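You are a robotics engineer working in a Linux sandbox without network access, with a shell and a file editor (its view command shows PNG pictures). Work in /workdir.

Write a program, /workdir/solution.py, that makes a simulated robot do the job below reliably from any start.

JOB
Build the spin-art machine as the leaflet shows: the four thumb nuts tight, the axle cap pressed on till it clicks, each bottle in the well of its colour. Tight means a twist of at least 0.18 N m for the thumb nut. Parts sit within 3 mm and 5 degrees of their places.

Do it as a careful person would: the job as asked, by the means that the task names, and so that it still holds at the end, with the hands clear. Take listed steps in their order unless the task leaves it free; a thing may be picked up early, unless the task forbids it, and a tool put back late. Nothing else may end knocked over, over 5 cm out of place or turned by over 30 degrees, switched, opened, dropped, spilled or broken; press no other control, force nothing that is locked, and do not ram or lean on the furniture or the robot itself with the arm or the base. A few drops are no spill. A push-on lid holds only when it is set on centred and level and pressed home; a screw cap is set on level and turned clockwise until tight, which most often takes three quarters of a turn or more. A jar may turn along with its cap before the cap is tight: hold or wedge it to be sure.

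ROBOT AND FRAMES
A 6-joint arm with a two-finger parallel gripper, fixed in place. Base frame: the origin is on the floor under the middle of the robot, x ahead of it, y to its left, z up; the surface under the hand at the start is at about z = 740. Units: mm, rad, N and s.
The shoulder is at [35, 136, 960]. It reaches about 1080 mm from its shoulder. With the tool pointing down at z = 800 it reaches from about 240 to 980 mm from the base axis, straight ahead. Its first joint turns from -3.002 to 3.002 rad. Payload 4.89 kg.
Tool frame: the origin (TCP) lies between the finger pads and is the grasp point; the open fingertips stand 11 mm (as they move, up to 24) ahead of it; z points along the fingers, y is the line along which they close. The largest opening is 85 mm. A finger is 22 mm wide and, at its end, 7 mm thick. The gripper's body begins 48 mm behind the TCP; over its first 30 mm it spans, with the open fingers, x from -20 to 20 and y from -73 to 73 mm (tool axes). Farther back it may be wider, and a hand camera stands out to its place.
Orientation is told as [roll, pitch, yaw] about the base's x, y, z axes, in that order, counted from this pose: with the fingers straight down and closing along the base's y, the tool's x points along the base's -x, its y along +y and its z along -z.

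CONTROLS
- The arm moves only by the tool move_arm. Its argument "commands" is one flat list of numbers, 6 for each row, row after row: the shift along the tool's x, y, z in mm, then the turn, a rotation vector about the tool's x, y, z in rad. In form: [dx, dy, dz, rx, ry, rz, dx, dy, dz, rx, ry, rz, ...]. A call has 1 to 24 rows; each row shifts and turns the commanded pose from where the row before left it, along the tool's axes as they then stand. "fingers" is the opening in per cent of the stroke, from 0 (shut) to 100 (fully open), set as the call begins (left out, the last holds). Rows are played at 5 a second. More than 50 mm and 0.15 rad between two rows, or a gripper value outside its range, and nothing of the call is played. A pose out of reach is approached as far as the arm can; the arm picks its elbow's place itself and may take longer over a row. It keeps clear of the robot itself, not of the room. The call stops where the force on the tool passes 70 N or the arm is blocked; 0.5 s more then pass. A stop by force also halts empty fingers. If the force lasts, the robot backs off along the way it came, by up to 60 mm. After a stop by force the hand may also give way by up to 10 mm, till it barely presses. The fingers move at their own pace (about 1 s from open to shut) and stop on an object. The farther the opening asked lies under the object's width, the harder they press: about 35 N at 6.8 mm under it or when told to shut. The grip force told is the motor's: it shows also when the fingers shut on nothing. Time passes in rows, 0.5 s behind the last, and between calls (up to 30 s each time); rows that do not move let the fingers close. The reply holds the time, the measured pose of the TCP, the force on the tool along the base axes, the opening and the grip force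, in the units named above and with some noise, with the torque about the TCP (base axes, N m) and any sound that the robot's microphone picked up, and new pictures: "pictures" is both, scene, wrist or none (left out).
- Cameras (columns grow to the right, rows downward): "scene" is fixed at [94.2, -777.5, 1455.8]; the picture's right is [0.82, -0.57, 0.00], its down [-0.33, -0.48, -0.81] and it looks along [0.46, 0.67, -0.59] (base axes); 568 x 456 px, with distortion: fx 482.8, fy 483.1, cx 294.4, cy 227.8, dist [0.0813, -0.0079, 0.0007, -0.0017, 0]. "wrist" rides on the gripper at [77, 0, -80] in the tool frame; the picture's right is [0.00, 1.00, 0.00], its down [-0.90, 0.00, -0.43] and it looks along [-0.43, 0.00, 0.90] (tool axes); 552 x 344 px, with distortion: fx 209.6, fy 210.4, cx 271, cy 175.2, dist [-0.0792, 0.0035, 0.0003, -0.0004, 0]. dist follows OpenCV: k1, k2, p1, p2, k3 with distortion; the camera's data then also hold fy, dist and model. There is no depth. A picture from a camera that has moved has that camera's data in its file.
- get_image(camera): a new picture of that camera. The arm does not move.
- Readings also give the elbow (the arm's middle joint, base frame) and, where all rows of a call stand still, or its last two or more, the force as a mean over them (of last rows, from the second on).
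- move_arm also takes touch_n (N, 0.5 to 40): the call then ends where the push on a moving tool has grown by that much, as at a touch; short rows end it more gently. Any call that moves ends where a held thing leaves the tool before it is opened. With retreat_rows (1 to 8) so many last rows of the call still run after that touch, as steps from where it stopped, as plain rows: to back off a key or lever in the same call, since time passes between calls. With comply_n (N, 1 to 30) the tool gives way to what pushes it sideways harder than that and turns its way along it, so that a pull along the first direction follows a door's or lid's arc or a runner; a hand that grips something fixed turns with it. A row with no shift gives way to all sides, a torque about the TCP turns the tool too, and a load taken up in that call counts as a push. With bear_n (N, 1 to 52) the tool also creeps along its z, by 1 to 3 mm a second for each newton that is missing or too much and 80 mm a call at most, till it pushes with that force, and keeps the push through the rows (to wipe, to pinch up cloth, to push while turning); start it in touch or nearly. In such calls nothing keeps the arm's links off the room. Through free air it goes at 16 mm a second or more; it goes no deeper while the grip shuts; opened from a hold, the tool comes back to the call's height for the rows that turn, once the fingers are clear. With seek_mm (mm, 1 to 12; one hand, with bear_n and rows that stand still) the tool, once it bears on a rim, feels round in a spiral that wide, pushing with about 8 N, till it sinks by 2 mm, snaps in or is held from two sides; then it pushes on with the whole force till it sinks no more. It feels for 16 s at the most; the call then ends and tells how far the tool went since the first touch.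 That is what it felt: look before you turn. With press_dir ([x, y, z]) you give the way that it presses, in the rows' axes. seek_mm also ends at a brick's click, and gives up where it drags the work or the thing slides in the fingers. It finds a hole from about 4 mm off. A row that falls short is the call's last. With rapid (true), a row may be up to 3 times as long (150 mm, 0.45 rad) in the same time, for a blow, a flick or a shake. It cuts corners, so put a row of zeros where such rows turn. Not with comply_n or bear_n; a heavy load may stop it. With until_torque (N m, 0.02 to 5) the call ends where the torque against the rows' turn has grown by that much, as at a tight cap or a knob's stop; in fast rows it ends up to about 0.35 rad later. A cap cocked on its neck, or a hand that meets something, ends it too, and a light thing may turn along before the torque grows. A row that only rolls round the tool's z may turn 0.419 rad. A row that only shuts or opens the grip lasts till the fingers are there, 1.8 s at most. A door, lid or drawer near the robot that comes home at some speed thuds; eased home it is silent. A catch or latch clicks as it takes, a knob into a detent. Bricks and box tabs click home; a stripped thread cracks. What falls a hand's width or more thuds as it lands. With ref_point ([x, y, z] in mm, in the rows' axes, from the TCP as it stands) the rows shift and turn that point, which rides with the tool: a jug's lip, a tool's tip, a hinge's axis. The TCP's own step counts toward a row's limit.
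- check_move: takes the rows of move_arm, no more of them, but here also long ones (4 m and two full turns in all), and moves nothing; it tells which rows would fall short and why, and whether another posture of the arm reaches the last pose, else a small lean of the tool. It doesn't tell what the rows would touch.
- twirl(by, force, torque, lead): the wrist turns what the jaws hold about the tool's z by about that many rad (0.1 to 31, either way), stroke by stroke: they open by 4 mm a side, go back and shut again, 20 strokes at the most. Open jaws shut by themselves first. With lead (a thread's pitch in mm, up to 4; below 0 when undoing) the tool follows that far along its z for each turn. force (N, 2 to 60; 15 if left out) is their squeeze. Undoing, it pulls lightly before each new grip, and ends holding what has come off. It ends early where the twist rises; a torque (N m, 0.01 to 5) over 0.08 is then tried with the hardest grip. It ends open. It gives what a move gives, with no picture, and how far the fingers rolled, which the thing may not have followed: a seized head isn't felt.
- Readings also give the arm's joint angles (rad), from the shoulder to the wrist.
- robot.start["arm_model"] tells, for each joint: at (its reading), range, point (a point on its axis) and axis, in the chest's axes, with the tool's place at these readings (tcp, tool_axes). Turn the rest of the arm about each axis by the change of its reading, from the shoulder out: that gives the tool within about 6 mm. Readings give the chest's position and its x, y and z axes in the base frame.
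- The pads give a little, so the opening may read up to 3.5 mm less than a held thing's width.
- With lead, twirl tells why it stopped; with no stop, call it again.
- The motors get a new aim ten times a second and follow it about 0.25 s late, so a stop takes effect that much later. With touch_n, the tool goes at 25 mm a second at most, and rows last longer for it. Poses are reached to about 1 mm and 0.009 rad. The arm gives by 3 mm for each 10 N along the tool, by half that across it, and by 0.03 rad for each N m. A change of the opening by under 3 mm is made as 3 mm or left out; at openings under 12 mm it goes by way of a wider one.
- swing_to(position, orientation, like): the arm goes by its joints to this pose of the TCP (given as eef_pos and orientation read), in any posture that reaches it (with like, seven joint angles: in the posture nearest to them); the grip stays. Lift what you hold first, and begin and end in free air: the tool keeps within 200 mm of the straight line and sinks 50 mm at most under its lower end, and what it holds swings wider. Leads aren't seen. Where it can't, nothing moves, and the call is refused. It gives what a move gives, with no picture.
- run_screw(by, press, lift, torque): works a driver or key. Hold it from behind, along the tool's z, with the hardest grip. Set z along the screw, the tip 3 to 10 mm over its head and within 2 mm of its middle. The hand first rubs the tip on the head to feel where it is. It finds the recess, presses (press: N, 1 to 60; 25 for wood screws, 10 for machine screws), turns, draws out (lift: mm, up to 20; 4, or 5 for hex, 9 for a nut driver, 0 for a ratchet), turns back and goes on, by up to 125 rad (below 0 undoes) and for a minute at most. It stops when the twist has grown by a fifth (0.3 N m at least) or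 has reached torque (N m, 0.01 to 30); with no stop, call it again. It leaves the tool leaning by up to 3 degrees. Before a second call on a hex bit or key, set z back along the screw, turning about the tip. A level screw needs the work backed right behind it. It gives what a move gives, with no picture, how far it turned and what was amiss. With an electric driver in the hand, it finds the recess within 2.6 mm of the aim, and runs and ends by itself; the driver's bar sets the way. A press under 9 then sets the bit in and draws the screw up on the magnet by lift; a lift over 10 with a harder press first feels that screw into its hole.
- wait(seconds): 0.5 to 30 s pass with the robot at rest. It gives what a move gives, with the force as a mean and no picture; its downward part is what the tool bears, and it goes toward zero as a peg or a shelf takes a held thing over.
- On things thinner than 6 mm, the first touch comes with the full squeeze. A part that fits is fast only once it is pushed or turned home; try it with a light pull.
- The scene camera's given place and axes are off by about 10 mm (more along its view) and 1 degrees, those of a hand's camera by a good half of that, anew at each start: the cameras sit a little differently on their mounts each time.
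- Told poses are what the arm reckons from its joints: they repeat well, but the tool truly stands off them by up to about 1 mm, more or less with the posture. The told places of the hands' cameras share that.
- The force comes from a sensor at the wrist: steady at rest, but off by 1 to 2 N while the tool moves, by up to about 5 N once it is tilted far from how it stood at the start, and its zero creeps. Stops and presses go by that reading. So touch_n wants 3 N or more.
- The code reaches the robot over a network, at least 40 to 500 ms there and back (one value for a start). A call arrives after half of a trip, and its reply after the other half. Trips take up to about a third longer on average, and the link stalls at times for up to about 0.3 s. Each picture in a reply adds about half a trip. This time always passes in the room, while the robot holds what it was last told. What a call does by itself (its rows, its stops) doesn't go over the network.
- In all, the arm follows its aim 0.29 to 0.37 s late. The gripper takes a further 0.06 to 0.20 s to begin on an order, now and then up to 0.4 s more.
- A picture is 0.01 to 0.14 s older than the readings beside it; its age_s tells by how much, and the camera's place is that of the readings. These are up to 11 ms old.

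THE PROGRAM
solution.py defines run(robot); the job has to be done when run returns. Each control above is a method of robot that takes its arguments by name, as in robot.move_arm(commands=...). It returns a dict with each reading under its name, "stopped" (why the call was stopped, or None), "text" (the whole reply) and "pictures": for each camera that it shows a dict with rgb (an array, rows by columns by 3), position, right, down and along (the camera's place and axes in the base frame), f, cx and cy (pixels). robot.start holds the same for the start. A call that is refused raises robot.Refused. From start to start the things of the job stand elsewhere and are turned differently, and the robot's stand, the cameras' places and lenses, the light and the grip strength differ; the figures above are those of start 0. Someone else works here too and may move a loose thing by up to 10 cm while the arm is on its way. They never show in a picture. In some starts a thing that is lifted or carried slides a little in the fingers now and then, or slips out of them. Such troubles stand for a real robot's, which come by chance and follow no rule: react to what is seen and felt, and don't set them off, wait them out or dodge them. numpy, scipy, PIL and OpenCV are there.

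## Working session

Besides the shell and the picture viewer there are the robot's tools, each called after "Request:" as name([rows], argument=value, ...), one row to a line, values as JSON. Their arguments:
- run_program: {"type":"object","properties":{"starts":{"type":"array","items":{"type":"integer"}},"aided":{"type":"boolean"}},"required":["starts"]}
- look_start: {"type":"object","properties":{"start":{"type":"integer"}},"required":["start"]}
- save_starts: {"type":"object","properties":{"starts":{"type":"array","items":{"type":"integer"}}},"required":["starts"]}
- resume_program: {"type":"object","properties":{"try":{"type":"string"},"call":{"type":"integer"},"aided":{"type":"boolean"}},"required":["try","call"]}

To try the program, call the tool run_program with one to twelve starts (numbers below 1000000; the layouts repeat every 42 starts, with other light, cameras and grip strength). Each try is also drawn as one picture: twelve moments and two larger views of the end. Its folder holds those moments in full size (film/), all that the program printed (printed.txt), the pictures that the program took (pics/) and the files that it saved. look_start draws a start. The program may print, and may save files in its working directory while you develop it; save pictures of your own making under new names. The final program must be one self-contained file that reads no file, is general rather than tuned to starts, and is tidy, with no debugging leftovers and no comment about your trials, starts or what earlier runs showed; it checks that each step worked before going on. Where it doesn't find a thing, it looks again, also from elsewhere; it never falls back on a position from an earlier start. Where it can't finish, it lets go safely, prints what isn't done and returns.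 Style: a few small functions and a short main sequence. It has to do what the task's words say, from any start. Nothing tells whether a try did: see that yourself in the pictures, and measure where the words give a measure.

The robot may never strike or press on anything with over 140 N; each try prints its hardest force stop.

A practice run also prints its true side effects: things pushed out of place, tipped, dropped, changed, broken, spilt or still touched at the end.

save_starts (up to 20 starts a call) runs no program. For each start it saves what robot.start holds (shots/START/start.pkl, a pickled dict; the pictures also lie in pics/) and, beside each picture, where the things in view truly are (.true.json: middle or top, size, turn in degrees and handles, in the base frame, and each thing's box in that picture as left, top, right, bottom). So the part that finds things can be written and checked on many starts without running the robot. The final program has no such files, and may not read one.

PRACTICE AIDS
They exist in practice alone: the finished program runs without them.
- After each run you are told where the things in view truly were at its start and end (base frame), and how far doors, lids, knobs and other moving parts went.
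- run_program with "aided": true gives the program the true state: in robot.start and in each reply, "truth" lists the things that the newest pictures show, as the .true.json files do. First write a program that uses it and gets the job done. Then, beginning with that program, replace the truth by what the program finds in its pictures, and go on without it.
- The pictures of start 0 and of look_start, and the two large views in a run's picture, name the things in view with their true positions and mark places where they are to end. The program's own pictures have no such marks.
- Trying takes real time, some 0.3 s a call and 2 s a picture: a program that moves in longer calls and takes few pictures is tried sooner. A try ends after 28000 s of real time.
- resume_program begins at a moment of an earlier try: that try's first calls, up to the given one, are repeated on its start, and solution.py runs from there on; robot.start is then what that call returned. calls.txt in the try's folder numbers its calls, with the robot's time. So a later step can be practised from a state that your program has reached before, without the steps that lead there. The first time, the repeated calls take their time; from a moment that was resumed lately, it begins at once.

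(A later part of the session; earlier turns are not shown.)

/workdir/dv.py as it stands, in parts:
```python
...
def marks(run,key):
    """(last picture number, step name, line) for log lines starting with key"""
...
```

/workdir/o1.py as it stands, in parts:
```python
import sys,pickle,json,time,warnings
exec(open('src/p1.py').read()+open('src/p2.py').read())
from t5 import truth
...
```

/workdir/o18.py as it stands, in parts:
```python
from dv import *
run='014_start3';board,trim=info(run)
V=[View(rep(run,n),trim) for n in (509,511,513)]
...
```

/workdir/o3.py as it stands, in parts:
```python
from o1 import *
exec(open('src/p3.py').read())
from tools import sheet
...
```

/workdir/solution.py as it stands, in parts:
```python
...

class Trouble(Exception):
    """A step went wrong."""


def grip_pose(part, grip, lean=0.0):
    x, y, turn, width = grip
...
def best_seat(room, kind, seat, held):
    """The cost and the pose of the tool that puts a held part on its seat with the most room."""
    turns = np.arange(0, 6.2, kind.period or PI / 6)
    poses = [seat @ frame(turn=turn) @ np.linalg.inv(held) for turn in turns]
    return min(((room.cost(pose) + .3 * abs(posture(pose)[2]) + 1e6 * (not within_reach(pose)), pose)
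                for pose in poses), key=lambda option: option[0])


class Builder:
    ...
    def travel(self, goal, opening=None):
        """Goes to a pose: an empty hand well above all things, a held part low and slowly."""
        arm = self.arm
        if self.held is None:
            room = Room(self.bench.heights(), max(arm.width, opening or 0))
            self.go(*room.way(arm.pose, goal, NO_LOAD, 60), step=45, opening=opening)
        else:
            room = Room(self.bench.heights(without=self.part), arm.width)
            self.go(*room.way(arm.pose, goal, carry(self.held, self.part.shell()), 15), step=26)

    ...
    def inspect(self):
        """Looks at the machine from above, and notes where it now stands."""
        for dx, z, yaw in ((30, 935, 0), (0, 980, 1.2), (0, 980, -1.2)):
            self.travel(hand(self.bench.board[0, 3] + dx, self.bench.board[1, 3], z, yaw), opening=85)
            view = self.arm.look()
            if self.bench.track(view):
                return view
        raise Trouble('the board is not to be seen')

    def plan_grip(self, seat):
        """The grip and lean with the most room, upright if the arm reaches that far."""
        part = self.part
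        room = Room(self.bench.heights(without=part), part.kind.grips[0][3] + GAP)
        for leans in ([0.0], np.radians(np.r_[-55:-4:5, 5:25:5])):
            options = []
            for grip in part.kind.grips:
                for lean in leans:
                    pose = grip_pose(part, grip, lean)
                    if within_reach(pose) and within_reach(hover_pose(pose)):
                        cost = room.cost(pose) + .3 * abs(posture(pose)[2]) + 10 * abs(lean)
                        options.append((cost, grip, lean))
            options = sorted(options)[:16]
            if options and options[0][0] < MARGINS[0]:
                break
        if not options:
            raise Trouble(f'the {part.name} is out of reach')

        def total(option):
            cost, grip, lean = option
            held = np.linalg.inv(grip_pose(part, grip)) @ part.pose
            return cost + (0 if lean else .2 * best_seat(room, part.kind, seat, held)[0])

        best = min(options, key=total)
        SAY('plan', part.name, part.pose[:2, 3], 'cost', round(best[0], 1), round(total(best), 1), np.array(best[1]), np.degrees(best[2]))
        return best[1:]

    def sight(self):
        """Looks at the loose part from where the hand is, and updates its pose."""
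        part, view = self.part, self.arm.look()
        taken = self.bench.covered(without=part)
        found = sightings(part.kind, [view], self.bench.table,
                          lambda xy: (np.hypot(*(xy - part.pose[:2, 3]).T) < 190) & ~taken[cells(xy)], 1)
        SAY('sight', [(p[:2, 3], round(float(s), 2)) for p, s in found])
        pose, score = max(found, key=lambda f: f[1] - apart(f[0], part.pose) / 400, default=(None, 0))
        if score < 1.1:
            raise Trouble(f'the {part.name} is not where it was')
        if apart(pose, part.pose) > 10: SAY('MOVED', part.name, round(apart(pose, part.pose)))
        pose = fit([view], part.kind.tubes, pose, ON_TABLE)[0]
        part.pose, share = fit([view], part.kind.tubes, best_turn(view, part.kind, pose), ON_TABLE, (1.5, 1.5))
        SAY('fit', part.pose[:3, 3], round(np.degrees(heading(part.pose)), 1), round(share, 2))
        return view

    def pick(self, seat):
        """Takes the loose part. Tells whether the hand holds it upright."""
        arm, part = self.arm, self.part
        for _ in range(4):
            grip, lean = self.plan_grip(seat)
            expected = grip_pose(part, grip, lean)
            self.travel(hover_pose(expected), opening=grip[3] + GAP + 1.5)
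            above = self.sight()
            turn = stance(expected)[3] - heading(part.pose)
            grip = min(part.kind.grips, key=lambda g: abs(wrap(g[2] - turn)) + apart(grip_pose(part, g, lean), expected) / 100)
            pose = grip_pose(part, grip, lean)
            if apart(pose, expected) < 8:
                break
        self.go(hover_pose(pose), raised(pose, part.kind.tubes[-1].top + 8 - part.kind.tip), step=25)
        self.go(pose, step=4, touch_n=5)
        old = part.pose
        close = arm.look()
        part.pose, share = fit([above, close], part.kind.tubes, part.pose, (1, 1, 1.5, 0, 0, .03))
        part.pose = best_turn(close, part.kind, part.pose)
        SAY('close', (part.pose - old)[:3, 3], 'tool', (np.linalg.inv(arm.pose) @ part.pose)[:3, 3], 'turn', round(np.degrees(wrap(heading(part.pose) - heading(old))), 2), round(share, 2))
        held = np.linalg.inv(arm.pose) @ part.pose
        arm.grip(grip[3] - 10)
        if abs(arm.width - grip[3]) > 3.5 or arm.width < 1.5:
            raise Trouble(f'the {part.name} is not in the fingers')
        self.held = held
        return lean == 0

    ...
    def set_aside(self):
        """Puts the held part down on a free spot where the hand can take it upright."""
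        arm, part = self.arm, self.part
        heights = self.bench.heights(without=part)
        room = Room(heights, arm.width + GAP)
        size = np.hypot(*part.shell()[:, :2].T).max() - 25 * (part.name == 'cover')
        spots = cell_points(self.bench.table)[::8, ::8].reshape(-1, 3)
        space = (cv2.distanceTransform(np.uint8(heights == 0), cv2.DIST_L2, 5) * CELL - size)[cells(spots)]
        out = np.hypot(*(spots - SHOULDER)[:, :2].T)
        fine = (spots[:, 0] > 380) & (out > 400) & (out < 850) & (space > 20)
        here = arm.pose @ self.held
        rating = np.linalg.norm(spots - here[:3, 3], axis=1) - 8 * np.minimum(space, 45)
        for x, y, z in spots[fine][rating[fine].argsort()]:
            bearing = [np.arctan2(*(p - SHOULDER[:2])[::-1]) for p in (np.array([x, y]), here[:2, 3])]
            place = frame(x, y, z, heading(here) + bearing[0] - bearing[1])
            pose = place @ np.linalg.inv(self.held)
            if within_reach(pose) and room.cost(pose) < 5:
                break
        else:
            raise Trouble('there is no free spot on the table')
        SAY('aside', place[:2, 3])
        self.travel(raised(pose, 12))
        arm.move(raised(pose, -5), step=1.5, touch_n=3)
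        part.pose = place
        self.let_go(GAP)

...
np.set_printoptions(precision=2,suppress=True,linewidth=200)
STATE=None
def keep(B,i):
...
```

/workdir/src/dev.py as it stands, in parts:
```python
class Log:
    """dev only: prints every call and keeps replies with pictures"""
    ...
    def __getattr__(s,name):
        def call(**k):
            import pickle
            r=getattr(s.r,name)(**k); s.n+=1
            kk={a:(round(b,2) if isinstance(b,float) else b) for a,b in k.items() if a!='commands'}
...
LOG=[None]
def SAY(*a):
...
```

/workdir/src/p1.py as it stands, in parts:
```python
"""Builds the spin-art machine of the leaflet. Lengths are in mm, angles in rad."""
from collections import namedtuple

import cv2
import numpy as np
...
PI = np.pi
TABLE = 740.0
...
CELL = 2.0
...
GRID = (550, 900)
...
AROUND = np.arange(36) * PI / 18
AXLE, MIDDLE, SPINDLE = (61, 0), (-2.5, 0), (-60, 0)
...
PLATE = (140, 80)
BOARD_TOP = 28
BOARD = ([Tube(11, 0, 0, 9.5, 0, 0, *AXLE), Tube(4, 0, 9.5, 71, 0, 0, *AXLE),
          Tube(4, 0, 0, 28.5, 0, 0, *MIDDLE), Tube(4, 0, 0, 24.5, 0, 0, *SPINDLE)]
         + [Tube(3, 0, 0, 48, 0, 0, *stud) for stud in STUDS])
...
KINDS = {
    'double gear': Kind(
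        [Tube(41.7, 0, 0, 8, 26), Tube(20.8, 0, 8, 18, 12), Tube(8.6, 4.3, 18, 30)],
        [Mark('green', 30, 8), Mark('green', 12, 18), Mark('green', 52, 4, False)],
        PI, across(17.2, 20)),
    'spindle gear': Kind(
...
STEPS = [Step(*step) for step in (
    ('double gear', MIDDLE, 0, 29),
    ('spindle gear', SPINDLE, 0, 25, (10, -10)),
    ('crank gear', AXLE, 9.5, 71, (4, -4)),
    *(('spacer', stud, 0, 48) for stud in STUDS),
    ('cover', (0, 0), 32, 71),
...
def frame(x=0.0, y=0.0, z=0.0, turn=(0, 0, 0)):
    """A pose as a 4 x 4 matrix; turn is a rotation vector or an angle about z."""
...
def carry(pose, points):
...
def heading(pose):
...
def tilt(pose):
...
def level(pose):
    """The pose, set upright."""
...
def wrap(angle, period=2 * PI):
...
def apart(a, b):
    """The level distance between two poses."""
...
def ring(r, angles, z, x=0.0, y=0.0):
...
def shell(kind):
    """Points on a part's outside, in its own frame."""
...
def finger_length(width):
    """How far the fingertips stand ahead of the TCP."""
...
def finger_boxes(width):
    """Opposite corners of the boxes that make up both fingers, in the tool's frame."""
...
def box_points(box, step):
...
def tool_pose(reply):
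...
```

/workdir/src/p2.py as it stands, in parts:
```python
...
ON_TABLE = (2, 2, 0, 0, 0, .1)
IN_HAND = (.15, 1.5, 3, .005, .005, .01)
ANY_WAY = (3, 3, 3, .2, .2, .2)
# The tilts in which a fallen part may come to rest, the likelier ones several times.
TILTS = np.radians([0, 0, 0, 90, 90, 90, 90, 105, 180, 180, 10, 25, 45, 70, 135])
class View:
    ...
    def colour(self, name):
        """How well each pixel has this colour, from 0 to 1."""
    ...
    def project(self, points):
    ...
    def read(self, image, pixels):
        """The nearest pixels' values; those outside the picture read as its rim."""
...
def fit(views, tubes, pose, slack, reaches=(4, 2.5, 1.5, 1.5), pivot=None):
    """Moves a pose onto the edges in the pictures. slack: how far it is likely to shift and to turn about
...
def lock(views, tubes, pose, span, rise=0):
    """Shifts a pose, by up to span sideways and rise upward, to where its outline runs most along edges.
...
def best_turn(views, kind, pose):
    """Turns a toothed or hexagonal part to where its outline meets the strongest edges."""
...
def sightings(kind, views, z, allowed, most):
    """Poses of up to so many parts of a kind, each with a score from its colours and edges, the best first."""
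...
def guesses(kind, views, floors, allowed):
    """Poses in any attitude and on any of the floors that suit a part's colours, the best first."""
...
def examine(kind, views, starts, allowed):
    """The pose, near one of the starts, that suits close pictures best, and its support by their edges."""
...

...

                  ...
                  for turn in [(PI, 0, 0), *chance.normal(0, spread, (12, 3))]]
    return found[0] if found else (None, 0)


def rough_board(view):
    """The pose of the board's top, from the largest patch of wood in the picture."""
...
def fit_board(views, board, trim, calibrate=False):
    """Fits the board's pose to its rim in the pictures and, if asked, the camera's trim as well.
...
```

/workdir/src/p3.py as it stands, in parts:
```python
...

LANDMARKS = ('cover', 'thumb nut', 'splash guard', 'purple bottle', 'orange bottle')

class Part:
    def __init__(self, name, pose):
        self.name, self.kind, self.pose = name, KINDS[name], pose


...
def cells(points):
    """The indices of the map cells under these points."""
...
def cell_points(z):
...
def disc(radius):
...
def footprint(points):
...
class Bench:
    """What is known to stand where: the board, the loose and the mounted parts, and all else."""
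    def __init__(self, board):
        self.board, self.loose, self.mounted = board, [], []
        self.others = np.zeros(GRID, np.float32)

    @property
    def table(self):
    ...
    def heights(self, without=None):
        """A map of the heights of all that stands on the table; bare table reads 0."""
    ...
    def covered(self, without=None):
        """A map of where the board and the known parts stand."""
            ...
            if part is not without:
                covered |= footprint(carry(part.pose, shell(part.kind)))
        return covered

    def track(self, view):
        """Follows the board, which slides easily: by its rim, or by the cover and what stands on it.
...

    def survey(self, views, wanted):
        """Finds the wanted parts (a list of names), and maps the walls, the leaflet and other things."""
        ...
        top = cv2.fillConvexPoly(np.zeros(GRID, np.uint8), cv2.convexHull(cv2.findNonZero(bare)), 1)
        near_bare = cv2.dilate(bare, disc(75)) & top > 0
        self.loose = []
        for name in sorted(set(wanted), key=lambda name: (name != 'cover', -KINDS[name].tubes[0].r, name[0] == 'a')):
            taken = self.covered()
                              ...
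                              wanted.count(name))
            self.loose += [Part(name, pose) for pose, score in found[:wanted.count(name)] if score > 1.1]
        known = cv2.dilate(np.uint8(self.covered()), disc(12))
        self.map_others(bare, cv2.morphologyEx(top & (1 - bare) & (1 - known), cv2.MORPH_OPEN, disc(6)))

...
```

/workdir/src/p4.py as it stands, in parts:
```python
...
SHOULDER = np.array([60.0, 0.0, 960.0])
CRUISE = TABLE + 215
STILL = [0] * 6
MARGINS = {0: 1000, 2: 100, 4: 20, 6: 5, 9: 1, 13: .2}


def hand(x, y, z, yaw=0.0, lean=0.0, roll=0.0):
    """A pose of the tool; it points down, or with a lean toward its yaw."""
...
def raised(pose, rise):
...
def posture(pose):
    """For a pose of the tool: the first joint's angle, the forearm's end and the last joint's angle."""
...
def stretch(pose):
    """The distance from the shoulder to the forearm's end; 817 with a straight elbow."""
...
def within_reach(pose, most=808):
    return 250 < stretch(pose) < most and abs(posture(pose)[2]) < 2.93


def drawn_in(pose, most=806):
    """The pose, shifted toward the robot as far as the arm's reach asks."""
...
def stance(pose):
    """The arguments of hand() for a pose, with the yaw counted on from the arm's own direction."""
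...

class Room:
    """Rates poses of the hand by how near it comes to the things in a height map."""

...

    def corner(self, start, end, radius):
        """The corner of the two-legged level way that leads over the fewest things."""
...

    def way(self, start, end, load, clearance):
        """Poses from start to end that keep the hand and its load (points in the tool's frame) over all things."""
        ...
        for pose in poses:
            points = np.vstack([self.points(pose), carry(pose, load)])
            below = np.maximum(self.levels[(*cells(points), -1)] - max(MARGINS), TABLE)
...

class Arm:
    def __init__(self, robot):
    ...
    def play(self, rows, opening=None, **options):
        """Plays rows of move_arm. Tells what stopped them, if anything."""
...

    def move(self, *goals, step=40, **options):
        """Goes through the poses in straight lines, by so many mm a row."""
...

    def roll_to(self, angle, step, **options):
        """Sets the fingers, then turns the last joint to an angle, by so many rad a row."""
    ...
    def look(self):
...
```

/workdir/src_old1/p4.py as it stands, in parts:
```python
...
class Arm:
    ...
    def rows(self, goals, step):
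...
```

View /workdir/v/a.png

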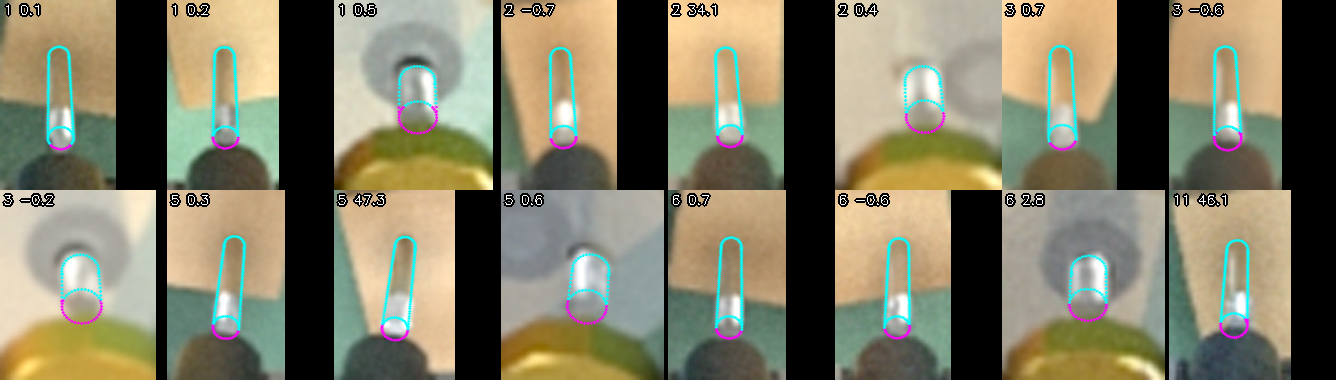

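```bash
cd /workdir && python - <<'E'
p=open('src/p3.py').read()
p=p.replace('''    def __init__(self, name, pose):
        self.name, self.kind, self.pose = name, KINDS[name], pose
''','''    """A part of the kit. views: the close pictures that gave its pose, if any."""

    def __init__(self, name, pose):
        self.name, self.kind, self.pose, self.views = name, KINDS[name], pose, []
        self.shell = shell(self.kind)

    def outside(self):
        return carry(self.pose, self.shell)

    def sits_on(self, seat):
        """Whether it is on this seat; a thumb nut may be any way down its stud."""
        lowest = -NUT_TRAVEL - 2 if self.name == 'thumb nut' else -3
        turned = abs(wrap(heading(self.pose) - heading(seat))) if self.kind.period == 2 * PI else 0
        return (apart(self.pose, seat) < 2.5 and lowest < (self.pose - seat)[2, 3] < 2
                and max(tilt(self.pose), turned) < .07)
''')
p=p.replace('footprint(carry(part.pose, shell(part.kind)))','footprint(part.outside())')
p=p.replace('''        self.others = np.zeros(GRID, np.float32)
''','''        self.others, self.top = np.zeros(GRID, np.float32), np.ones(GRID, bool)
''')
p=p.replace('''        near_bare = cv2.dilate(bare, disc(75)) & top > 0
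        self.loose = []
''','''        self.top, near_bare = top > 0, cv2.dilate(bare, disc(75)) & top > 0
''')
p=p.replace('''    def track(self, view):''','''    def may_hold(self, part, poses):
        """Which of these poses a lost part may have: on the table, and not in the place of a like part."""
        middles = poses[:, :3] @ np.r_[part.shell.mean(0), 1]
        fine = self.top[cells(middles)] & (self.others[cells(middles)] < TABLE + 100)
        for known in self.loose + self.mounted:
            if known is not part and known.kind.marks[0].colour == part.kind.marks[0].colour:
                x, y, z = carry(np.linalg.inv(known.pose), middles).T
                for tube in known.kind.tubes:
                    fine &= (np.hypot(x - tube.x, y - tube.y) > tube.r + 2) | (z > tube.top + 2) | (z < tube.low - 9)
        return fine

    def track(self, view):''')
open('src/p3.py','w').write(p)
p=open('src/p1.py').read()
p=p.replace('BOARD_TOP = 28\n','BOARD_TOP = 28\nNUT_TRAVEL = 6\n')
p=p.replace("from collections import namedtuple\n","from collections import namedtuple\nfrom functools import lru_cache\n")
open('src/p1.py','w').write(p)

p=open('src/p4.py').read()
p=p.replace("return 250 < stretch(pose) < most","return 185 < stretch(pose) < most")
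a=p.index('class Room:');b=p.index('    def corner(')
p=p[:a]+'''@lru_cache
def hand_points(width):
    """Points of the camera, the gripper's body and the fingers; the fingers come last."""
    boxes = [((35, -24, -115), (108, 24, -68)), ((-42, -42, -290), (42, 42, -78))]
    body = np.vstack([box_points(box, 13) for box in boxes])
    return body, np.vstack([box_points(box, 4 if box[1][2] > -5 else 9) for box in finger_boxes(width)])


class Room:
    """Rates poses of the hand by how near it comes to the things in a height map."""

    def __init__(self, heights):
        self.heights = heights
        self.levels = np.stack([cv2.dilate(heights, disc(margin)) + margin for margin in MARGINS], -1)

    @staticmethod
    def points(pose, width):
        """Points of the arm's last links and of the fingers."""
        swing, forearm, _ = posture(pose)
        body, fingers = hand_points(round(width))
        return np.vstack([carry(frame(*forearm, swing), FOREARM), carry(pose, body)]), carry(pose, fingers)

    def cost(self, pose, width):
        links, fingers = self.points(pose, width)
        points = np.vstack([links, fingers])
        touching = (self.levels[cells(points)] > points[:, 2:]).sum(0)
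        barred = links[:, 2].min() < TABLE + 8 or not within_reach(pose)
        return np.sqrt(touching) @ list(MARGINS.values()) + .1 * abs(posture(pose)[2]) + BARRED * barred

'''+p[b:]
p=p.replace('''Points of the camera, the gripper's body and the fingers; the fingers come last.''','''Points of the gripper's body with the camera, and of the fingers.''')
p=p.replace("def way(self, start, end, load, clearance):","def way(self, start, end, width, load, clearance):")
p=p.replace("np.vstack([self.points(pose), carry(pose, load)])","np.vstack([*self.points(pose, width), carry(pose, load)])")
p=p.replace("MARGINS = {0: 1000, 2: 100, 4: 20, 6: 5, 9: 1, 13: .2}\n","# What it costs to come within so many mm of a thing, and to ask for what the arm cannot do.\nMARGINS = {0: 1000, 2: 100, 4: 20, 6: 5, 9: 1, 13: .2}\nBARRED = 1e6\nFOREARM = box_points(((-250, -50, -55), (50, 190, -55)), 16)\n")
a=p.index('    def move(self');b=p.index('    def roll_to(')
p=p[:a]+'''    def rows(self, goals, step, turn=.13):
        """Rows that lead through the poses in straight lines, by so many mm and rad a row."""
        stances = np.array([stance(pose) for pose in (self.pose, *goals)])
        changes = np.abs(np.diff(stances, axis=0))
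        efforts = np.maximum(np.linalg.norm(changes[:, :3], axis=1) / step, changes[:, 3:].sum(1) / turn)
        reached = np.r_[0, efforts.cumsum()]
        along = np.linspace(0, reached[-1], int(reached[-1]) + 2)
        poses = [hand(*values) for values in zip(*(np.interp(along, reached, values) for values in stances.T))]
        shifts = [np.linalg.inv(here) @ there for here, there in zip(poses, poses[1:])]
        return [[*shift[:3, 3], *Rotation.from_matrix(shift[:3, :3]).as_rotvec()] for shift in shifts]

    def move(self, *goals, step=40, **options):
        return self.play(self.rows(goals, step), **options)

    def go(self, *goals, **options):
        """A move that nothing should stop."""
        stopped = self.move(*goals, **options)
        if stopped:
            raise Trouble(stopped)

    def can_reach(self, pose):
        """Whether the arm can come down to a pose from above."""
        above = [drawn_in(raised(low, max(TABLE + 160 - low[2, 3], 0))) for low in (self.pose, pose)]
        commands = np.ravel(self.rows([*above, pose], 120, .6)).tolist()
        return 'every row is in reach' in self.robot.check_move(commands=commands)['text']

'''+p[b:]
p=p.replace('''class Arm:''','''class Trouble(Exception):
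    """Something went wrong."""


class Arm:''')
open('src/p4.py','w').write(p)
E
cat > src/p5.py <<'E'
# ---------------------------------------------------------------- finding, taking and moving parts

GAP = 10
LEANS = np.radians([-66, 35])
NO_LOAD = np.zeros((0, 3))


def fingertips(width):
    reach, tip = width / 2 + 7.5, finger_length(width)
    return box_points(((-11, -reach, tip), (11, reach, tip)), 999)


def grip_pose(part, grip, pitch=0.0):
    """The tool's pose for a grip; pitch is the angle between the fingers and the part's axis."""
    height = grip.tip + 8 * max(np.cos(pitch), 0) + 11 * abs(np.sin(pitch))
    pose = part.pose @ hand(grip.x, grip.y, height, grip.turn, pitch) @ frame(z=8 - finger_length(grip.width))
    return raised(pose, max(part.outside()[:, 2].min() + 1.5 - carry(pose, fingertips(grip.width))[:, 2].min(), 0))


def hover_pose(pose):
    return raised(pose, max(TABLE + 118 - pose[2, 3], 55))


def can_stand(pitch):
    """Whether the hand can lean far enough to stand up a part that it holds at this pitch."""
    return LEANS[0] - .1 < pitch < LEANS[1] + .1


def best_seat(room, part, seat, held, width):
    """The cost and the pose of the tool that puts a held part on its seat with the most room."""
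    poses = [seat @ frame(turn=turn) @ np.linalg.inv(held) for turn in np.arange(0, 6.2, part.kind.period or PI / 6)]
    return min(((room.cost(pose, width), pose) for pose in poses), key=lambda option: option[0])


class Handler:
    """Works on one part at a time. held: its pose in the tool's frame, while the hand has it."""

    def __init__(self, arm, bench):
        self.arm, self.bench = arm, bench
        self.part, self.held, self.failed = None, None, []

    def room(self):
        return Room(self.bench.heights(without=self.part))

    def travel(self, goal, opening=None):
        """Goes to a pose: an empty hand well above all things, a held part low and slowly."""
        arm = self.arm
        if self.held is None:
            way = Room(self.bench.heights()).way(arm.pose, goal, max(arm.width, opening or 0), NO_LOAD, 60)
            arm.go(*way, step=45, opening=opening)
        else:
            arm.go(*self.room().way(arm.pose, goal, arm.width, carry(self.held, self.part.shell), 15), step=26)

    def inspect(self):
        """Looks at the machine from above, and notes where it now stands."""
        for dx, z, yaw in ((30, 935, 0), (0, 980, 1.2), (0, 980, -1.2)):
            self.travel(hand(self.bench.board[0, 3] + dx, self.bench.board[1, 3], z, yaw), opening=85)
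            if self.bench.track(self.arm.look()):
                return

    def circle(self, spot, rise):
        """Three pictures of a spot, from different sides."""
        room, views = self.room(), []
        turns = np.array([-1.9, 0, 1.9]) * (-1 if posture(self.arm.pose)[2] > 0 else 1)
        for yaw in posture(hand(*spot))[0] + turns:
            pose = hand(*spot, yaw) @ frame(25, 0, -rise)
            while room.cost(drawn_in(pose), 85) % BARRED > 1 and pose[2, 3] < CRUISE:
                pose = raised(pose, 10)
            self.travel(drawn_in(pose), opening=85)
            views.append(self.arm.look())
        return views

    def suspects(self, floors, allowed):
        """Spots where a lost part may be: where it was last known, then what looks like it on the whole table."""
        kind, tried = self.part.kind, []
        if self.part.pose[2, 3] > 0:
            yield np.r_[self.part.outside().mean(0)[:2], self.bench.table + 40]
        views = look_around(self.arm, self.bench.board)
        for pose in sorted(guesses(kind, views, floors, allowed)[:300], key=lambda p: -lock(views, kind.tubes, p, 3.6)[1]):
            if len(tried) < 4 and all(apart(pose, other) > 80 for other in tried):
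                tried.append(pose)
                yield carry(pose, self.part.shell.mean(0))

    def find(self, seat):
        """Searches for the part, which may lie anywhere and any way up."""
        part, bench = self.part, self.bench
        floors = np.r_[[bench.table] * 6, bench.table + 4, bench.board[2, 3] + np.array([0, 0, 12, 36, 36]), seat[2, 3]]

        def allowed(poses):
            return bench.may_hold(part, poses)

        for spot in self.suspects(floors, allowed):
            pose = seat
            for rise in (120, 75):
                views = self.circle(spot, rise)
                pose, support = examine(part.kind, views, [pose, *guesses(part.kind, views, floors, allowed)[:100]], allowed)
                SAY('EXAMINE', spot, rise, pose[:3, 3], 'tilt', round(np.degrees(tilt(pose)), 1), 'foot', round(carry(pose, part.shell)[:, 2].min(), 1), round(support, 2))
                if support < FOUND:
                    break
                spot = carry(pose, part.shell.mean(0))
            else:
                part.pose, part.views = level(pose) if tilt(pose) < .07 else pose, views
                return
        raise Trouble(f'the {part.name} is not to be found')

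    def grip_options(self, room, grips, pitches):
        """The grips that the arm can take, as (cost, grip, pitch), the best first."""
        options = []
        for grip in grips:
            for pitch in pitches:
                pose = grip_pose(self.part, grip, pitch)
                lean, roll = stance(pose)[4:]
                if LEANS[0] < lean < LEANS[1] and abs(roll) < .4 and within_reach(hover_pose(pose)):
                    repeats = sum(apart(pose, other) < 12 and np.abs(pose - other)[:3, :3].max() < .3 for other in self.failed)
                    options.append((room.cost(pose, grip.width + GAP) + 10 * abs(pitch) + 30 * abs(roll)
                                    + 400 * (not can_stand(pitch)) + 600 * repeats, grip, pitch))
        return sorted(option for option in options if option[0] < BARRED)[:16]

    def plan_grip(self, seat):
        """A grip for mounting the part if there is room for one, else one for moving it; with its pitch."""
        part, room = self.part, self.room()

        def with_seat(option):
            held = np.linalg.inv(grip_pose(part, option[1])) @ part.pose
            return option[0] + .2 * best_seat(room, part, seat, held, option[1].width + GAP)[0]

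        options = self.grip_options(room, part.kind.grips, [0.0]) if tilt(part.pose) < .07 else []
        if options and options[0][0] < MARGINS[0]:
            SAY('plan', part.name, part.pose[:2, 3], 'cost', round(options[0][0], 1))
            return min(options, key=with_seat)[1:]
        pitches = [pitch for pitch in np.radians(np.arange(-180, 180, 5)) if abs(abs(pitch) - tilt(part.pose)) < -LEANS[0]]
        for cost, grip, pitch in self.grip_options(room, part.kind.grips + part.kind.spare, pitches):
            if self.arm.can_reach(grip_pose(part, grip, pitch)):
                SAY('plan lean', part.name, part.pose[:2, 3], 'cost', round(cost, 1), np.array(grip), np.degrees(pitch), np.degrees(stance(grip_pose(part, grip, pitch))[3:]))
                return grip, pitch
        raise Trouble(f'the {part.name} is out of reach')

    def sight(self):
        """Looks for the part, upright on the table, from where the hand is, and updates its pose."""
        part, view = self.part, self.arm.look()
        taken = self.bench.covered(without=part)
        found = sightings(part.kind, [view], self.bench.table,
                          lambda xy: (np.hypot(*(xy - part.pose[:2, 3]).T) < 190) & ~taken[cells(xy)], 1)
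        SAY('sight', [(p[:2, 3], round(float(s), 2)) for p, s in found])
        pose, score = max(found, key=lambda entry: entry[1] - apart(entry[0], part.pose) / 400, default=(None, 0))
        if score > 1.1:
            pose = best_turn([view], part.kind, fit([view], part.kind.tubes, pose, ON_TABLE)[0])
            pose = fit([view], part.kind.tubes, pose, ON_TABLE, (1.5, 1.5))[0]
        if score <= 1.1 or lock([view], part.kind.tubes, pose, 0)[1] < FOUND:
            raise Trouble(f'the {part.name} is not where it was')
        if apart(pose, part.pose) > 10: SAY('MOVED', part.name, round(apart(pose, part.pose)))
        SAY('fit', pose[:3, 3], round(np.degrees(heading(pose)), 1), round(lock([view], part.kind.tubes, pose, 0)[1], 2))
        part.pose, part.views = pose, [view]

    def approach(self, seat):
        """Brings the open hand over the part. Gives the grip and its pitch."""
        part = self.part
        for _ in range(4):
            grip, pitch = self.plan_grip(seat)
            planned = grip_pose(part, grip, pitch)
            self.travel(hover_pose(planned), opening=grip.width + GAP + 1.5)
            if len(part.views) > 1:
                return grip, pitch
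            self.sight()
            grip = min((like for like in part.kind.grips + part.kind.spare if like.width == grip.width),
                       key=lambda like: np.abs((grip_pose(part, like, pitch) - planned) * (100, 100, 100, 1)).sum())
            if apart(grip_pose(part, grip, pitch), planned) < 8:
                return grip, pitch
        raise Trouble(f'the {part.name} does not stay put')

    def pick(self, seat):
        """Takes the part. Tells whether the hand holds it as it must for mounting."""
        arm, part = self.arm, self.part
        grip, pitch = self.approach(seat)
        pose, upright = grip_pose(part, grip, pitch), tilt(part.pose) < .07
        self.failed.append(pose)
        over = part.outside()[:, 2].max() + 8 - carry(pose, fingertips(grip.width))[:, 2].min()
        arm.go(hover_pose(pose), raised(pose, over), step=25)
        arm.go(pose, step=4, touch_n=5)
        close, old = arm.look(), part.pose
        if upright:
            part.pose = fit([*part.views, close], part.kind.tubes, part.pose, (1, 1, 1.5, 0, 0, .03))[0]
            part.pose = best_turn([close], part.kind, part.pose)
        support = lock([close], part.kind.tubes, part.pose, 2.4)[1]
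        SAY('close', (part.pose - old)[:3, 3], 'tool', (np.linalg.inv(arm.pose) @ part.pose)[:3, 3], 'turn', round(np.degrees(wrap(heading(part.pose) - heading(old))), 2), round(support, 2))
        if support < .18:
            raise Trouble(f'the {part.name} is not between the fingers')
        held = np.linalg.inv(arm.pose) @ part.pose
        arm.grip(grip.width - 10)
        if abs(arm.width - grip.width) > 3.5 or arm.width < 1.5:
            raise Trouble(f'the {part.name} is not in the fingers')
        self.held, part.views = held, []
        self.failed.pop()
        return upright and pitch == 0 and grip in part.kind.grips

    def let_go(self, gap=7):
        self.arm.grip(max(self.arm.width + 1.5 + gap, 13))
        self.held = None
        self.arm.go(raised(self.arm.pose, 30), step=10)

    def free_poses(self, lean, want):
        """Poses of the tool, at this lean, that put the held part on bare table; want is the room wished for."""
        arm, room = self.arm, self.room()
        space = cv2.distanceTransform(np.uint8((room.heights == 0) & self.bench.top), cv2.DIST_L2, 5) * CELL
        load = carry(self.held, self.part.shell)
        spots = cell_points(self.bench.table)[::8, ::8].reshape(-1, 3)
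        out = np.hypot(*(spots - SHOULDER)[:, :2].T)
        spare = space[cells(spots)] - np.ptp(self.part.shell[:, 1]) / 2
        rating = np.linalg.norm(spots - carry(arm.pose, load.mean(0)), axis=1) - 8 * np.minimum(spare, want)
        fine = (out > 400) & (out < 850) & (spare > 25)
        for spot in spots[fine][rating[fine].argsort()][:400]:
            yaw = stance(arm.pose)[3] + posture(hand(*spot))[0] - posture(arm.pose)[0]
            for turn in sorted(np.arange(-3, 3.1, .5), key=abs):
                pose = hand(0, 0, 0, yaw + turn, lean)
                lowest = carry(pose, np.vstack([load, fingertips(arm.width)]))[:, 2].min()
                pose[:3, 3] = spot - (*carry(pose, load.mean(0))[:2], lowest)
                if space[cells(carry(pose, load))].min() > 22 and room.cost(pose, arm.width + GAP) < 5:
                    yield pose

    def set_aside(self, seat):
        """Puts the held part down on a free spot: upright if the hand can lean that far, else on its side."""
        arm, part = self.arm, self.part
        pitch = np.arctan2(-self.held[0, 2], -self.held[2, 2])
        upright = can_stand(pitch)
        lean = np.clip(pitch if upright else pitch - np.sign(pitch) * PI / 2, *LEANS)
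        pose = next((pose for pose in self.free_poses(lean, 45 if upright else 110) if arm.can_reach(pose)), None)
        if pose is None:
            raise Trouble('there is no free spot on the table')
        SAY('aside', (pose @ self.held)[:3, 3], 'pitch', round(np.degrees(pitch)), np.degrees(stance(pose)[3:]), 'tilt', round(np.degrees(tilt(pose @ self.held))))
        self.travel(raised(pose, 12))
        stopped = arm.move(raised(pose, -6), step=1.5, touch_n=3)
        part.pose = pose @ self.held
        if upright:
            part.pose = frame(*part.pose[:2, 3], self.bench.table, heading(part.pose))
        self.let_go(GAP)
        if not upright:
            self.find(seat)


E
cat > src/p6.py <<'E'
# ---------------------------------------------------------------- building

class Builder(Handler):
    def measure_hold(self):
        """Looks how the part sits in the fingers, since it may have slid."""
        view, tubes = self.arm.look(), self.part.kind.tubes
        pose, share = fit([view], tubes, view.tool @ self.held, IN_HAND, (6, 4, 2.5, 1.5, 1.5), carry(view.tool, (0, 0, 12)))
        now = np.linalg.inv(view.tool) @ pose
        SAY('in hand', now[:3, 3], 'change', (now - self.held)[:3, 3], np.degrees(Rotation.from_matrix((now @ np.linalg.inv(self.held))[:3, :3]).as_rotvec()), round(lock([view], tubes, pose, 0)[1], 2))
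        self.held = now

    def height_over(self, seat):
        return (self.arm.pose @ self.held - seat)[2, 3]

    def sink(self, seat):
        """Lowers the held part, and feels for the hole where it is caught. Tells whether it came down."""
        arm = self.arm
        arm.move(raised(arm.pose, -self.height_over(seat) - 3), step=2.5, touch_n=8)
        SAY('RESULT', self.part.name, 'gap', round(self.height_over(seat), 1), (arm.pose @ self.held - seat)[:2, 3])
        for attempt in range(4):
            if 2.5 < self.height_over(seat) < 9:
                self.measure_hold()
            if self.height_over(seat) < 2.5:
                return True
            if attempt < 3:
                arm.play([STILL] * 2, bear_n=10, seek_mm=3)
                SAY('SEEK gap', round(self.height_over(seat), 1), (arm.pose @ self.held - seat)[:2, 3], str(arm.reply['stopped'])[18:40])
        return False

    def twist_to(self, angle, rise=0):
        """Turns the held part about its axis to this heading."""
        here = self.arm.pose @ self.held
        self.arm.go(here @ frame(z=rise, turn=wrap(angle - heading(here))) @ np.linalg.inv(self.held))

    def insert(self, step, seat):
        """Brings the held part over its seat and down onto it. Gives the seat, turned as the part went on."""
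        arm, depth = self.arm, step.entry - step.seat
        cost, pose = best_seat(self.room(), self.part, seat, self.held, arm.width + 8)
        seat = pose @ self.held
        self.travel(raised(pose, depth + 18))
        self.measure_hold()
        pose = seat @ np.linalg.inv(self.held)
        if step.name != 'cover':
            pose = hand(*stance(pose)[:4])
            pose = frame(*(seat - pose @ self.held)[:3, 3]) @ pose
        for rise in (12, 7, 3):
            arm.go(raised(pose, depth + rise))
        SAY('seat cost', round(cost, 1), 'err', stance(arm.pose) - stance(raised(pose, depth + 3)))
        for twist in np.radians((0, *step.twists)):
            if twist:
                SAY('TWIST', np.degrees(twist))
                arm.go(raised(arm.pose, 3))
                self.twist_to(heading(seat) + twist, 3)
            if self.sink(seat):
                return seat @ frame(turn=twist)
        raise Trouble(f'the {step.name} does not go on')

    def run_down(self, seat, free_turn):
        """Spins a nut down its stud, fast for the turn that is sure to be free and then slowly, until it resists."""
        arm, turned = self.arm, 0
        low = raised(arm.pose, -self.height_over(seat) - NUT_TRAVEL)
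        self.held = None
        while turned < 60:
            start = arm.reply['joint angles'][-1]
            fast = turned < free_turn - .5
            end = min(2.9, start + free_turn - turned) if fast else 2.9
            stopped = arm.roll_to(end, .41 if fast else .13, opening=15, until_torque=.12)
            turned += arm.reply['joint angles'][-1] - start
            if stopped:
                SAY('TURNED', round(turned, 1), arm.reply['wrist_torque'])
                if turned < free_turn - 6:
                    raise Trouble('the thumb nut stops too early')
                return
            if end == 2.9:
                arm.roll_to(-2.9, .41, opening=35)
                if arm.pose[2, 3] > low[2, 3] + 1.5:
                    arm.go(raised(arm.pose, low[2, 3] - arm.pose[2, 3]))
        raise Trouble('the thumb nut does not take')

    def tighten(self):
        """Twists a seated nut with the hardest grip, and reads the twist. Weak fingers slip before the first aim."""
        arm = self.arm
        for aim in (.27, .22, .2, .19, .19):
            arm.roll_to(min(arm.reply['joint angles'][-1], 1), .41, opening=35)
            idle = arm.reply['wrist_torque'][2]
            arm.grip(0)
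            if arm.width < 22:
                raise Trouble('the thumb nut is not in the fingers')
            stopped = arm.roll_to(arm.reply['joint angles'][-1] + .68, .03, until_torque=aim)
            SAY('TIGHT', aim, idle, arm.reply['wrist_torque'][2], arm.reply['gripper_force'], bool(stopped))
            if stopped:
                return
        raise Trouble('the thumb nut is not tight')

    def press_cap(self):
        """Presses on the cap with the shut fingertips, harder and harder, until it clicks."""
        arm = self.arm
        top = hand(*carry(self.part.pose, (0, 0, 15 + finger_length(0))), stance(arm.pose)[3])
        arm.go(raised(top, max(arm.pose[2, 3] - top[2, 3], 12)), opening=0)
        arm.go(raised(top, 6))
        arm.move(raised(top, -4), step=2, touch_n=4)
        pushed = 0
        while 'snap' not in arm.sounds and arm.reply['ft_force'][2] < 56 and pushed < 32:
            arm.play([[0, 0, 2.5, 0, 0, 0], STILL])
            pushed += 2.5
        SAY('PRESS', pushed, arm.reply['ft_force'], arm.sounds)
        arm.play([[0, 0, -pushed / 3 - 8, 0, 0, 0]] * 3)
        arm.grip(30)
        if 'snap' not in arm.sounds:
            raise Trouble('the axle cap did not click')

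    def seat_of(self, step):
        keys = [heading(part.pose) - heading(self.bench.board) for part in self.bench.mounted if part.name == step.key]
        return self.bench.board @ frame(*step.place, step.seat, wrap(sum(keys), PI / 3))

    def fetch(self, seat):
        """Takes the part the way it is mounted, by way of a free spot if it has to."""
        for _ in range(5):
            if self.pick(seat):
                return
            self.set_aside(seat)
        raise Trouble(f'the {self.part.name} cannot be taken upright')

    def put_on(self, step):
        """Puts the part on its seat, lets go, and makes sure that it is there."""
        arm, part, seat = self.arm, self.part, self.seat_of(step)
        self.fetch(seat)
        arm.sounds = ''
        seat = self.insert(step, seat)
        if step.name == 'crank':
            seat = frame(*seat[:3, 3], heading(self.bench.board))
            self.twist_to(heading(seat))
        part.pose = frame(*(arm.pose @ self.held)[:2, 3], seat[2, 3], heading(seat))
        if step.name == 'thumb nut':
            self.run_down(seat, 35)
            self.tighten()
            seat = raised(seat, -NUT_TRAVEL)
        self.let_go()
        if step.name == 'axle cap':
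            self.press_cap()
        self.confirm(seat)

    def confirm(self, seat):
        """Checks in a close picture that the part stands on its seat, wherever the board has slid."""
        part, bench, close = self.part, self.bench, self.arm.look()
        part.pose = seat
        bench.loose.remove(part)
        bench.mounted.append(part)
        self.inspect()
        seen, support = lock([close], part.kind.tubes, part.pose, 2.4)
        SAY('after', (seen - part.pose)[:2, 3], round(support, 2))
        if support < FOUND:
            bench.loose.append(bench.mounted.pop())
            raise Trouble(f'the {part.name} does not look right')

    def finish(self, step):
        """Completes the step for a part that was found on its seat."""
        part, seat = self.part, self.seat_of(step)
        if step.name == 'thumb nut':
            self.pick(seat)
            self.run_down(seat, 0)
            self.tighten()
            self.let_go()
        if step.name == 'axle cap':
            self.travel(hand(*carry(part.pose, (0, 0, 70))))
            self.press_cap()
        self.bench.loose.remove(part)
        self.bench.mounted.append(part)

    def recover(self, step):
        """After trouble: frees the hand and finds out where the part is."""
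        arm, part = self.arm, self.part
        if self.held is not None and arm.reply['gripper_force'] > 3 and arm.width > 1.5:
            self.set_aside(self.seat_of(step))
            self.inspect()
        else:
            if self.held is not None:
                part.pose = arm.pose @ self.held
            self.let_go()
            self.inspect()
            self.find(self.seat_of(step))

    def mount(self, step):
        """Does a step of the leaflet, with new attempts after trouble. Tells whether it is done."""
        seat, self.failed = self.seat_of(step), []
        self.part = min((part for part in self.bench.loose if part.name == step.name), key=lambda part: apart(part.pose, seat))
        for attempt in range(8):
            try:
                if attempt or self.part.pose[2, 3] == 0:
                    self.recover(step)
                if self.part.sits_on(self.seat_of(step)):
                    SAY('FINISH')
                    self.finish(step)
                else:
                    self.put_on(step)
                return True
            except (Trouble, self.arm.robot.Refused) as trouble:
                SAY('TROUBLE', str(trouble)[:70], self.arm.pose[:3, 3], self.arm.sounds)
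                print(f'{step.name}: {trouble}')
        return False


# ---------------------------------------------------------------- getting ready

def find_board(arm):
    for x, y in ((560, 130), (680, 130), (560, -100), (560, 350), (440, 130)):
        arm.go(hand(x, y, 1100), opening=85)
        board = rough_board(arm.look())
        if board is not None:
            return board
    raise Trouble('the board is not to be seen')


def feel_height(arm, spot):
    above = hand(*spot[:3, 3], wrap(heading(spot) + PI / 2, PI)) @ frame(z=-finger_length(0))
    arm.go(raised(above, 100), opening=0)
    arm.go(raised(above, 14))
    touched = arm.move(raised(above, -8), step=1, touch_n=4)
    height = arm.pose[2, 3] - finger_length(0)
    arm.go(raised(above, 100))
    if not touched:
        raise Trouble('the board is not felt')
    return height


def set_up(arm):
    """Finds the board, the camera's true place on the hand, and the parts."""
    board = find_board(arm)
    wide, close = look_around(arm, board), []
    for z, yaw in ((1000, 0), (890, 0), (890, 1.3), (890, 2.4), (890, -1.3)):
        arm.go(hand(*board[:2, 3], z, yaw))
        close.append(arm.look())
    board, arm.trim, _ = fit_board(wide + close, board, arm.trim, calibrate=True)
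    collars = [sum(view.read(view.colour('brass'), view.project(carry(pose, ring(8, AROUND, 9, *AXLE)))).sum()
                   for view in close) for pose in (board, board @ frame(turn=PI))]
    board = board @ frame(turn=PI * np.argmax(collars))
    board[2, 3] = feel_height(arm, board @ frame(-20, 45))
    board, arm.trim, agree = fit_board(wide + close, board, arm.trim, calibrate=True)
    SAY('board', board[:3, 3], np.degrees(heading(board)), arm.trim, agree)
    if agree < 400:
        raise Trouble('the board is not seen well enough')
    bench = Bench(board)
    bench.survey(wide, [step.name for step in STEPS])
    return bench


E
python - <<'E'
import os;os.chdir('/workdir')
p=open('src/p4.py').read()
p=p.rstrip()+'''


def look_around(arm, board):
    """Pictures of the whole table."""
    views = []
    arm.go(drawn_in(raised(arm.pose, max(1020 - arm.pose[2, 3], 0))), opening=85)
    for dx, dy in ((-200, 0), (-200, 300), (50, 330), (50, 0), (50, -330), (-200, -300)):
        arm.go(drawn_in(hand(board[0, 3] + dx, board[1, 3] + dy, 1020)))
        views.append(arm.look())
    return views


'''
open('src/p4.py','w').write(p)
p=open('src/p2.py').read()
p=p.replace("# The tilts in which","# The least support by edges at which a part counts as seen.\nFOUND = .25\n# The tilts in which")
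p=p.replace("    return found[0] if found else (None, 0)","    return found[0]")
open('src/p2.py','w').write(p)
p=open('src/p3.py').read()
p=p.replace('''            self.loose += [Part(name, pose) for pose, score in found[:wanted.count(name)] if score > 1.1]
''','''            poses = [pose for pose, score in found if score > 1.1] + [NOWHERE] * 4
            self.loose += [Part(name, pose) for pose in poses[:wanted.count(name)]]
''')
p=p.replace("LANDMARKS = (","NOWHERE = frame()\nLANDMARKS = (")
open('src/p3.py','w').write(p)
for f in ('src/p5.py','src/p6.py'):
    p=open(f).read().replace("self.part.pose[2, 3] > 0","self.part.pose is not NOWHERE").replace("self.part.pose[2, 3] == 0","self.part.pose is NOWHERE");open(f,'w').write(p)
E
cat > exp/e8.py <<'E'
STATE=None
OPT={}
def keep(B,i):
    import pickle
    b=B.bench
    pickle.dump(dict(i=i,trim=B.arm.trim,board=b.board,loose=[(p.name,p.pose) for p in b.loose],mounted=[(p.name,p.pose) for p in b.mounted],others=b.others,top=b.top),open(f'state{i}.pkl','wb'))
    SAY('STATE',i,'call',B.arm.robot.n)
def begin(robot):
    robot=LOG[0]=Log(robot);arm=Arm(robot);first=0
    if STATE:
        import pickle,zlib,base64
        s=pickle.loads(zlib.decompress(base64.b64decode(STATE)));first=s['i'];arm.trim=s['trim'];b=Bench(s['board'])
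        b.loose=[Part(*x) for x in s['loose']];b.mounted=[Part(*x) for x in s['mounted']];b.others=s['others'];b.top=s.get('top',b.top)
    else: b=set_up(arm)
    return Builder(arm,b),first
def run(robot):
    B,first=begin(robot)
    for i,step in list(enumerate(STEPS))[first:]:
        keep(B,i);SAY('=====',step.name)
        if not B.mount(step): SAY('GIVE UP');return
    SAY('DONE')
E
cat > exp/e9.py <<'E'
def run(robot):
    """lay parts on their sides, find them, and stand them up again"""
    B,first=begin(robot);arm=B.arm;keep(B,0)
    names=[['spacer','thumb nut','purple bottle'],['axle cap','spindle gear','crank'],['thumb nut','axle cap','spacer']][int(abs(B.bench.board[0,3])/50+.5)%3]
    for name in names:
        SAY('=====',name);step=[s for s in STEPS if s.name==name][0];seat=B.seat_of(step);B.failed=[]
        part=B.part=min((p for p in B.bench.loose if p.name==name),key=lambda p:apart(p.pose,seat))
        try:
            if stretch(hand(*part.pose[:3,3]))>700: B.pick(seat);B.set_aside(seat)
            plan=B.plan_grip
            def lay(seat):
                o=B.grip_options(B.room(),part.kind.spare[9::18] or part.kind.grips,[np.radians(-60)]);return o[0][1:]
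            B.plan_grip=lay;B.pick(seat);B.plan_grip=plan
            pose=next(p for p in B.free_poses(np.radians(30),110) if arm.can_reach(p))
            B.travel(raised(pose,12));arm.move(raised(pose,-6),step=1.5,touch_n=3);part.pose=arm.pose@B.held;SAY('LAID',part.pose[:3,3],part.pose[:3,2]);B.let_go(GAP)
            B.find(seat);SAY('FOUND',part.pose[:3,3],part.pose[:3,2])
            for _ in range(3):
                B.pick(seat);B.set_aside(seat)
                if tilt(part.pose)<.1: break
            B.approach(seat);SAY('UPRIGHT')
        except (Trouble,IndexError,StopIteration) as e:
            B.plan_grip=plan;SAY('TROUBLE',repr(e));B.let_go()
E
cat > b.sh <<'E'
#!/bin/bash
# b.sh "expfiles" [run step]
cd /workdir; cat src/p[0-9].py src/dev.py $1 > solution.py
if [ -n "$2" ]; then python - $2 $3 <<'P'
import sys,zlib,base64
s=base64.b64encode(zlib.compress(open(f'runs/{sys.argv[1]}/state{sys.argv[2]}.pkl','rb').read())).decode()
t=open('solution.py').read().replace('STATE=None',f'STATE="{s}"');open('solution.py','w').write(t)
P
grep "STATE $3 " runs/$2/log.txt; fi
python -m py_compile solution.py
E
sed -i "s/            r=getattr(s.r,name)(\*\*k); s.n+=1/            r=getattr(s.r,name)(**k); s.n+=1\n            if name=='check_move':\n                if 'every row' not in r['text']: s.say('CHECK',r['text'][:200].replace('\\\\n',' '))\n                return r/" src/dev.py; cat src/dev.py | head -12; ./b.sh "exp/e8.py exp/e9.py"; python -m pyflakes solution.py | head
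```

```text
class Log:
    """dev only: prints every call and keeps replies with pictures"""
    def __init__(s,robot): s.r=robot; s.start=robot.start; s.Refused=robot.Refused; s.n=0; s.f=open('log.txt','w')
    def __getattr__(s,name):
        def call(**k):
            import pickle
            r=getattr(s.r,name)(**k); s.n+=1
            if name=='check_move':
                if 'every row' not in r['text']: s.say('CHECK',r['text'][:200].replace('\n',' '))
                return r
python3.13: No module named pyflakes
```

```bash
cd /workdir && cat > o20.py <<'E'
from dv import *
class Fake:
    Refused=ValueError
    def __init__(s,r): s.start=r;s.pose=tool_pose(r);s.w=85;s.log=[]
    def rep(s):
        e=Rotation.from_matrix(s.pose[:3,:3]*(-1,1,-1)).as_euler('xyz')
        return dict(s.start,eef_pos=s.pose[:3,3],orientation=e,width=s.w,stopped=None,text='')
    def move_arm(s,commands,fingers=None,**k):
        for r in np.reshape(commands,(-1,6)):
            assert np.linalg.norm(r[:3])<=50 and np.linalg.norm(r[3:])<=.15,r
            s.pose=s.pose@frame(*r[:3],r[3:]);s.log.append(s.pose)
        if fingers is not None: s.w=fingers*.85
        return s.rep()
    def check_move(s,commands): print('check rows',len(commands)//6);return dict(text='every row is in reach')
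run='014_start3';s=pickle.load(open(f'runs/{run}/state3.pkl','rb'))
b=Bench(s['board']);b.loose=[Part(*x) for x in s['loose']];b.mounted=[Part(*x) for x in s['mounted']];b.others=s['others']
LOG.append(1)
for name,t,yaw,xy in (('spacer',90,0,(600,-150)),('spacer',90,-1.5,(720,20)),('thumb nut',180,0,(600,-150)),('spindle gear',107,2,(600,-200)),('crank',90,1,(600,-200)),('purple bottle',90,4,(600,-200))):
    r=Fake(rep(run,509));B=Builder(Arm(r),b);step=[x for x in STEPS if x.name==name][0]
    part=B.part=Part(name,frame(*xy,0,yaw)@frame(turn=(np.radians(t),0,0)));part.pose[2,3]+=b.table-part.outside()[:,2].min();part.views=[1,2,3]
    t0=time.time();grip,pitch=B.approach(B.seat_of(step));t1=time.time()
    pose=grip_pose(part,grip,pitch);B.arm.go(pose);B.held=np.linalg.inv(pose)@part.pose;B.arm.width=r.w=grip.width;r.log=[];B.find=lambda s:print('find')
    B.set_aside(B.seat_of(step));print(name,round(t1-t0,1),round(time.time()-t1,1),'rows',len(r.log),'min z',min(carry(p@np.linalg.inv(pose)@frame(*xy,0)@np.eye(4),np.zeros(3))[2] for p in r.log)*0,max(p[2,3] for p in r.log),'\n')
E
python o20.py
```

```text
check rows 6
    plan lean spacer [ 600. -150.] cost 4.4 [17.6  12.    4.71  0.    0.  ] 25.0 [-90. -65.   0.]
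check rows 6
    aside [ 598.   -160.    739.72] pitch 25 [-71.89  25.     0.  ] tilt 0
spacer 0.7 0.2 rows 36 min z 0.0 802.3263830396304 

check rows 3
    plan lean spacer [720.  20.] cost 75.0 [17.6  12.    1.22  0.    0.  ] -59.99999999999999 [-7.11 28.02 22.8 ]
check rows 9
    aside [710.   -16.   739.72] pitch -60 [-112.45  -60.      0.  ] tilt 0
spacer 0.7 0.2 rows 50 min z 0.0 802.1100811245017 

check rows 4
    plan lean thumb nut [ 600. -150.] cost 420.1 [26.    4.    3.67  0.    0.  ] 115.0 [-30. -65.  -0.]
check rows 6
    aside [ 609.03 -204.63  752.72] pitch 115 [-34.12  25.     0.  ] tilt 90
find
thumb nut 0.8 0.2 rows 34 min z 0.0 791.0984527489983 

check rows 4
    plan lean spindle gear [ 600. -200.] cost 407.9 [16.   26.    4.71  0.    0.  ] 45.0 [ 24.59 -62.    -0.  ]
check rows 4
    aside [ 606.1  -211.41  760.52] pitch 45 [  8.12 -45.     0.  ] tilt 90
find
spindle gear 0.7 0.2 rows 25 min z 0.0 800.0989800605672 

check rows 4
    plan lean crank [ 600. -200.] cost 5.2 [16.   20.    4.71 35.7   0.  ] 29.999999999999996 [-32.7 -60.   -0. ]
check rows 5
    aside [ 606.   -203.83  739.72] pitch 30 [-34.08  30.     0.  ] tilt 0
crank 0.7 0.2 rows 33 min z 0.0 810.2306902141743 

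check rows 4
    plan lean purple bottle [ 600. -200.] cost 9.6 [27.   24.    1.57  0.    0.  ] -55.0 [-40.82  35.     0.  ]
check rows 5
    aside [ 566.   -176.    739.72] pitch -55 [-44.12 -55.     0.  ] tilt 0
purple bottle 0.7 0.2 rows 34 min z 0.0 810.380998638722 
```

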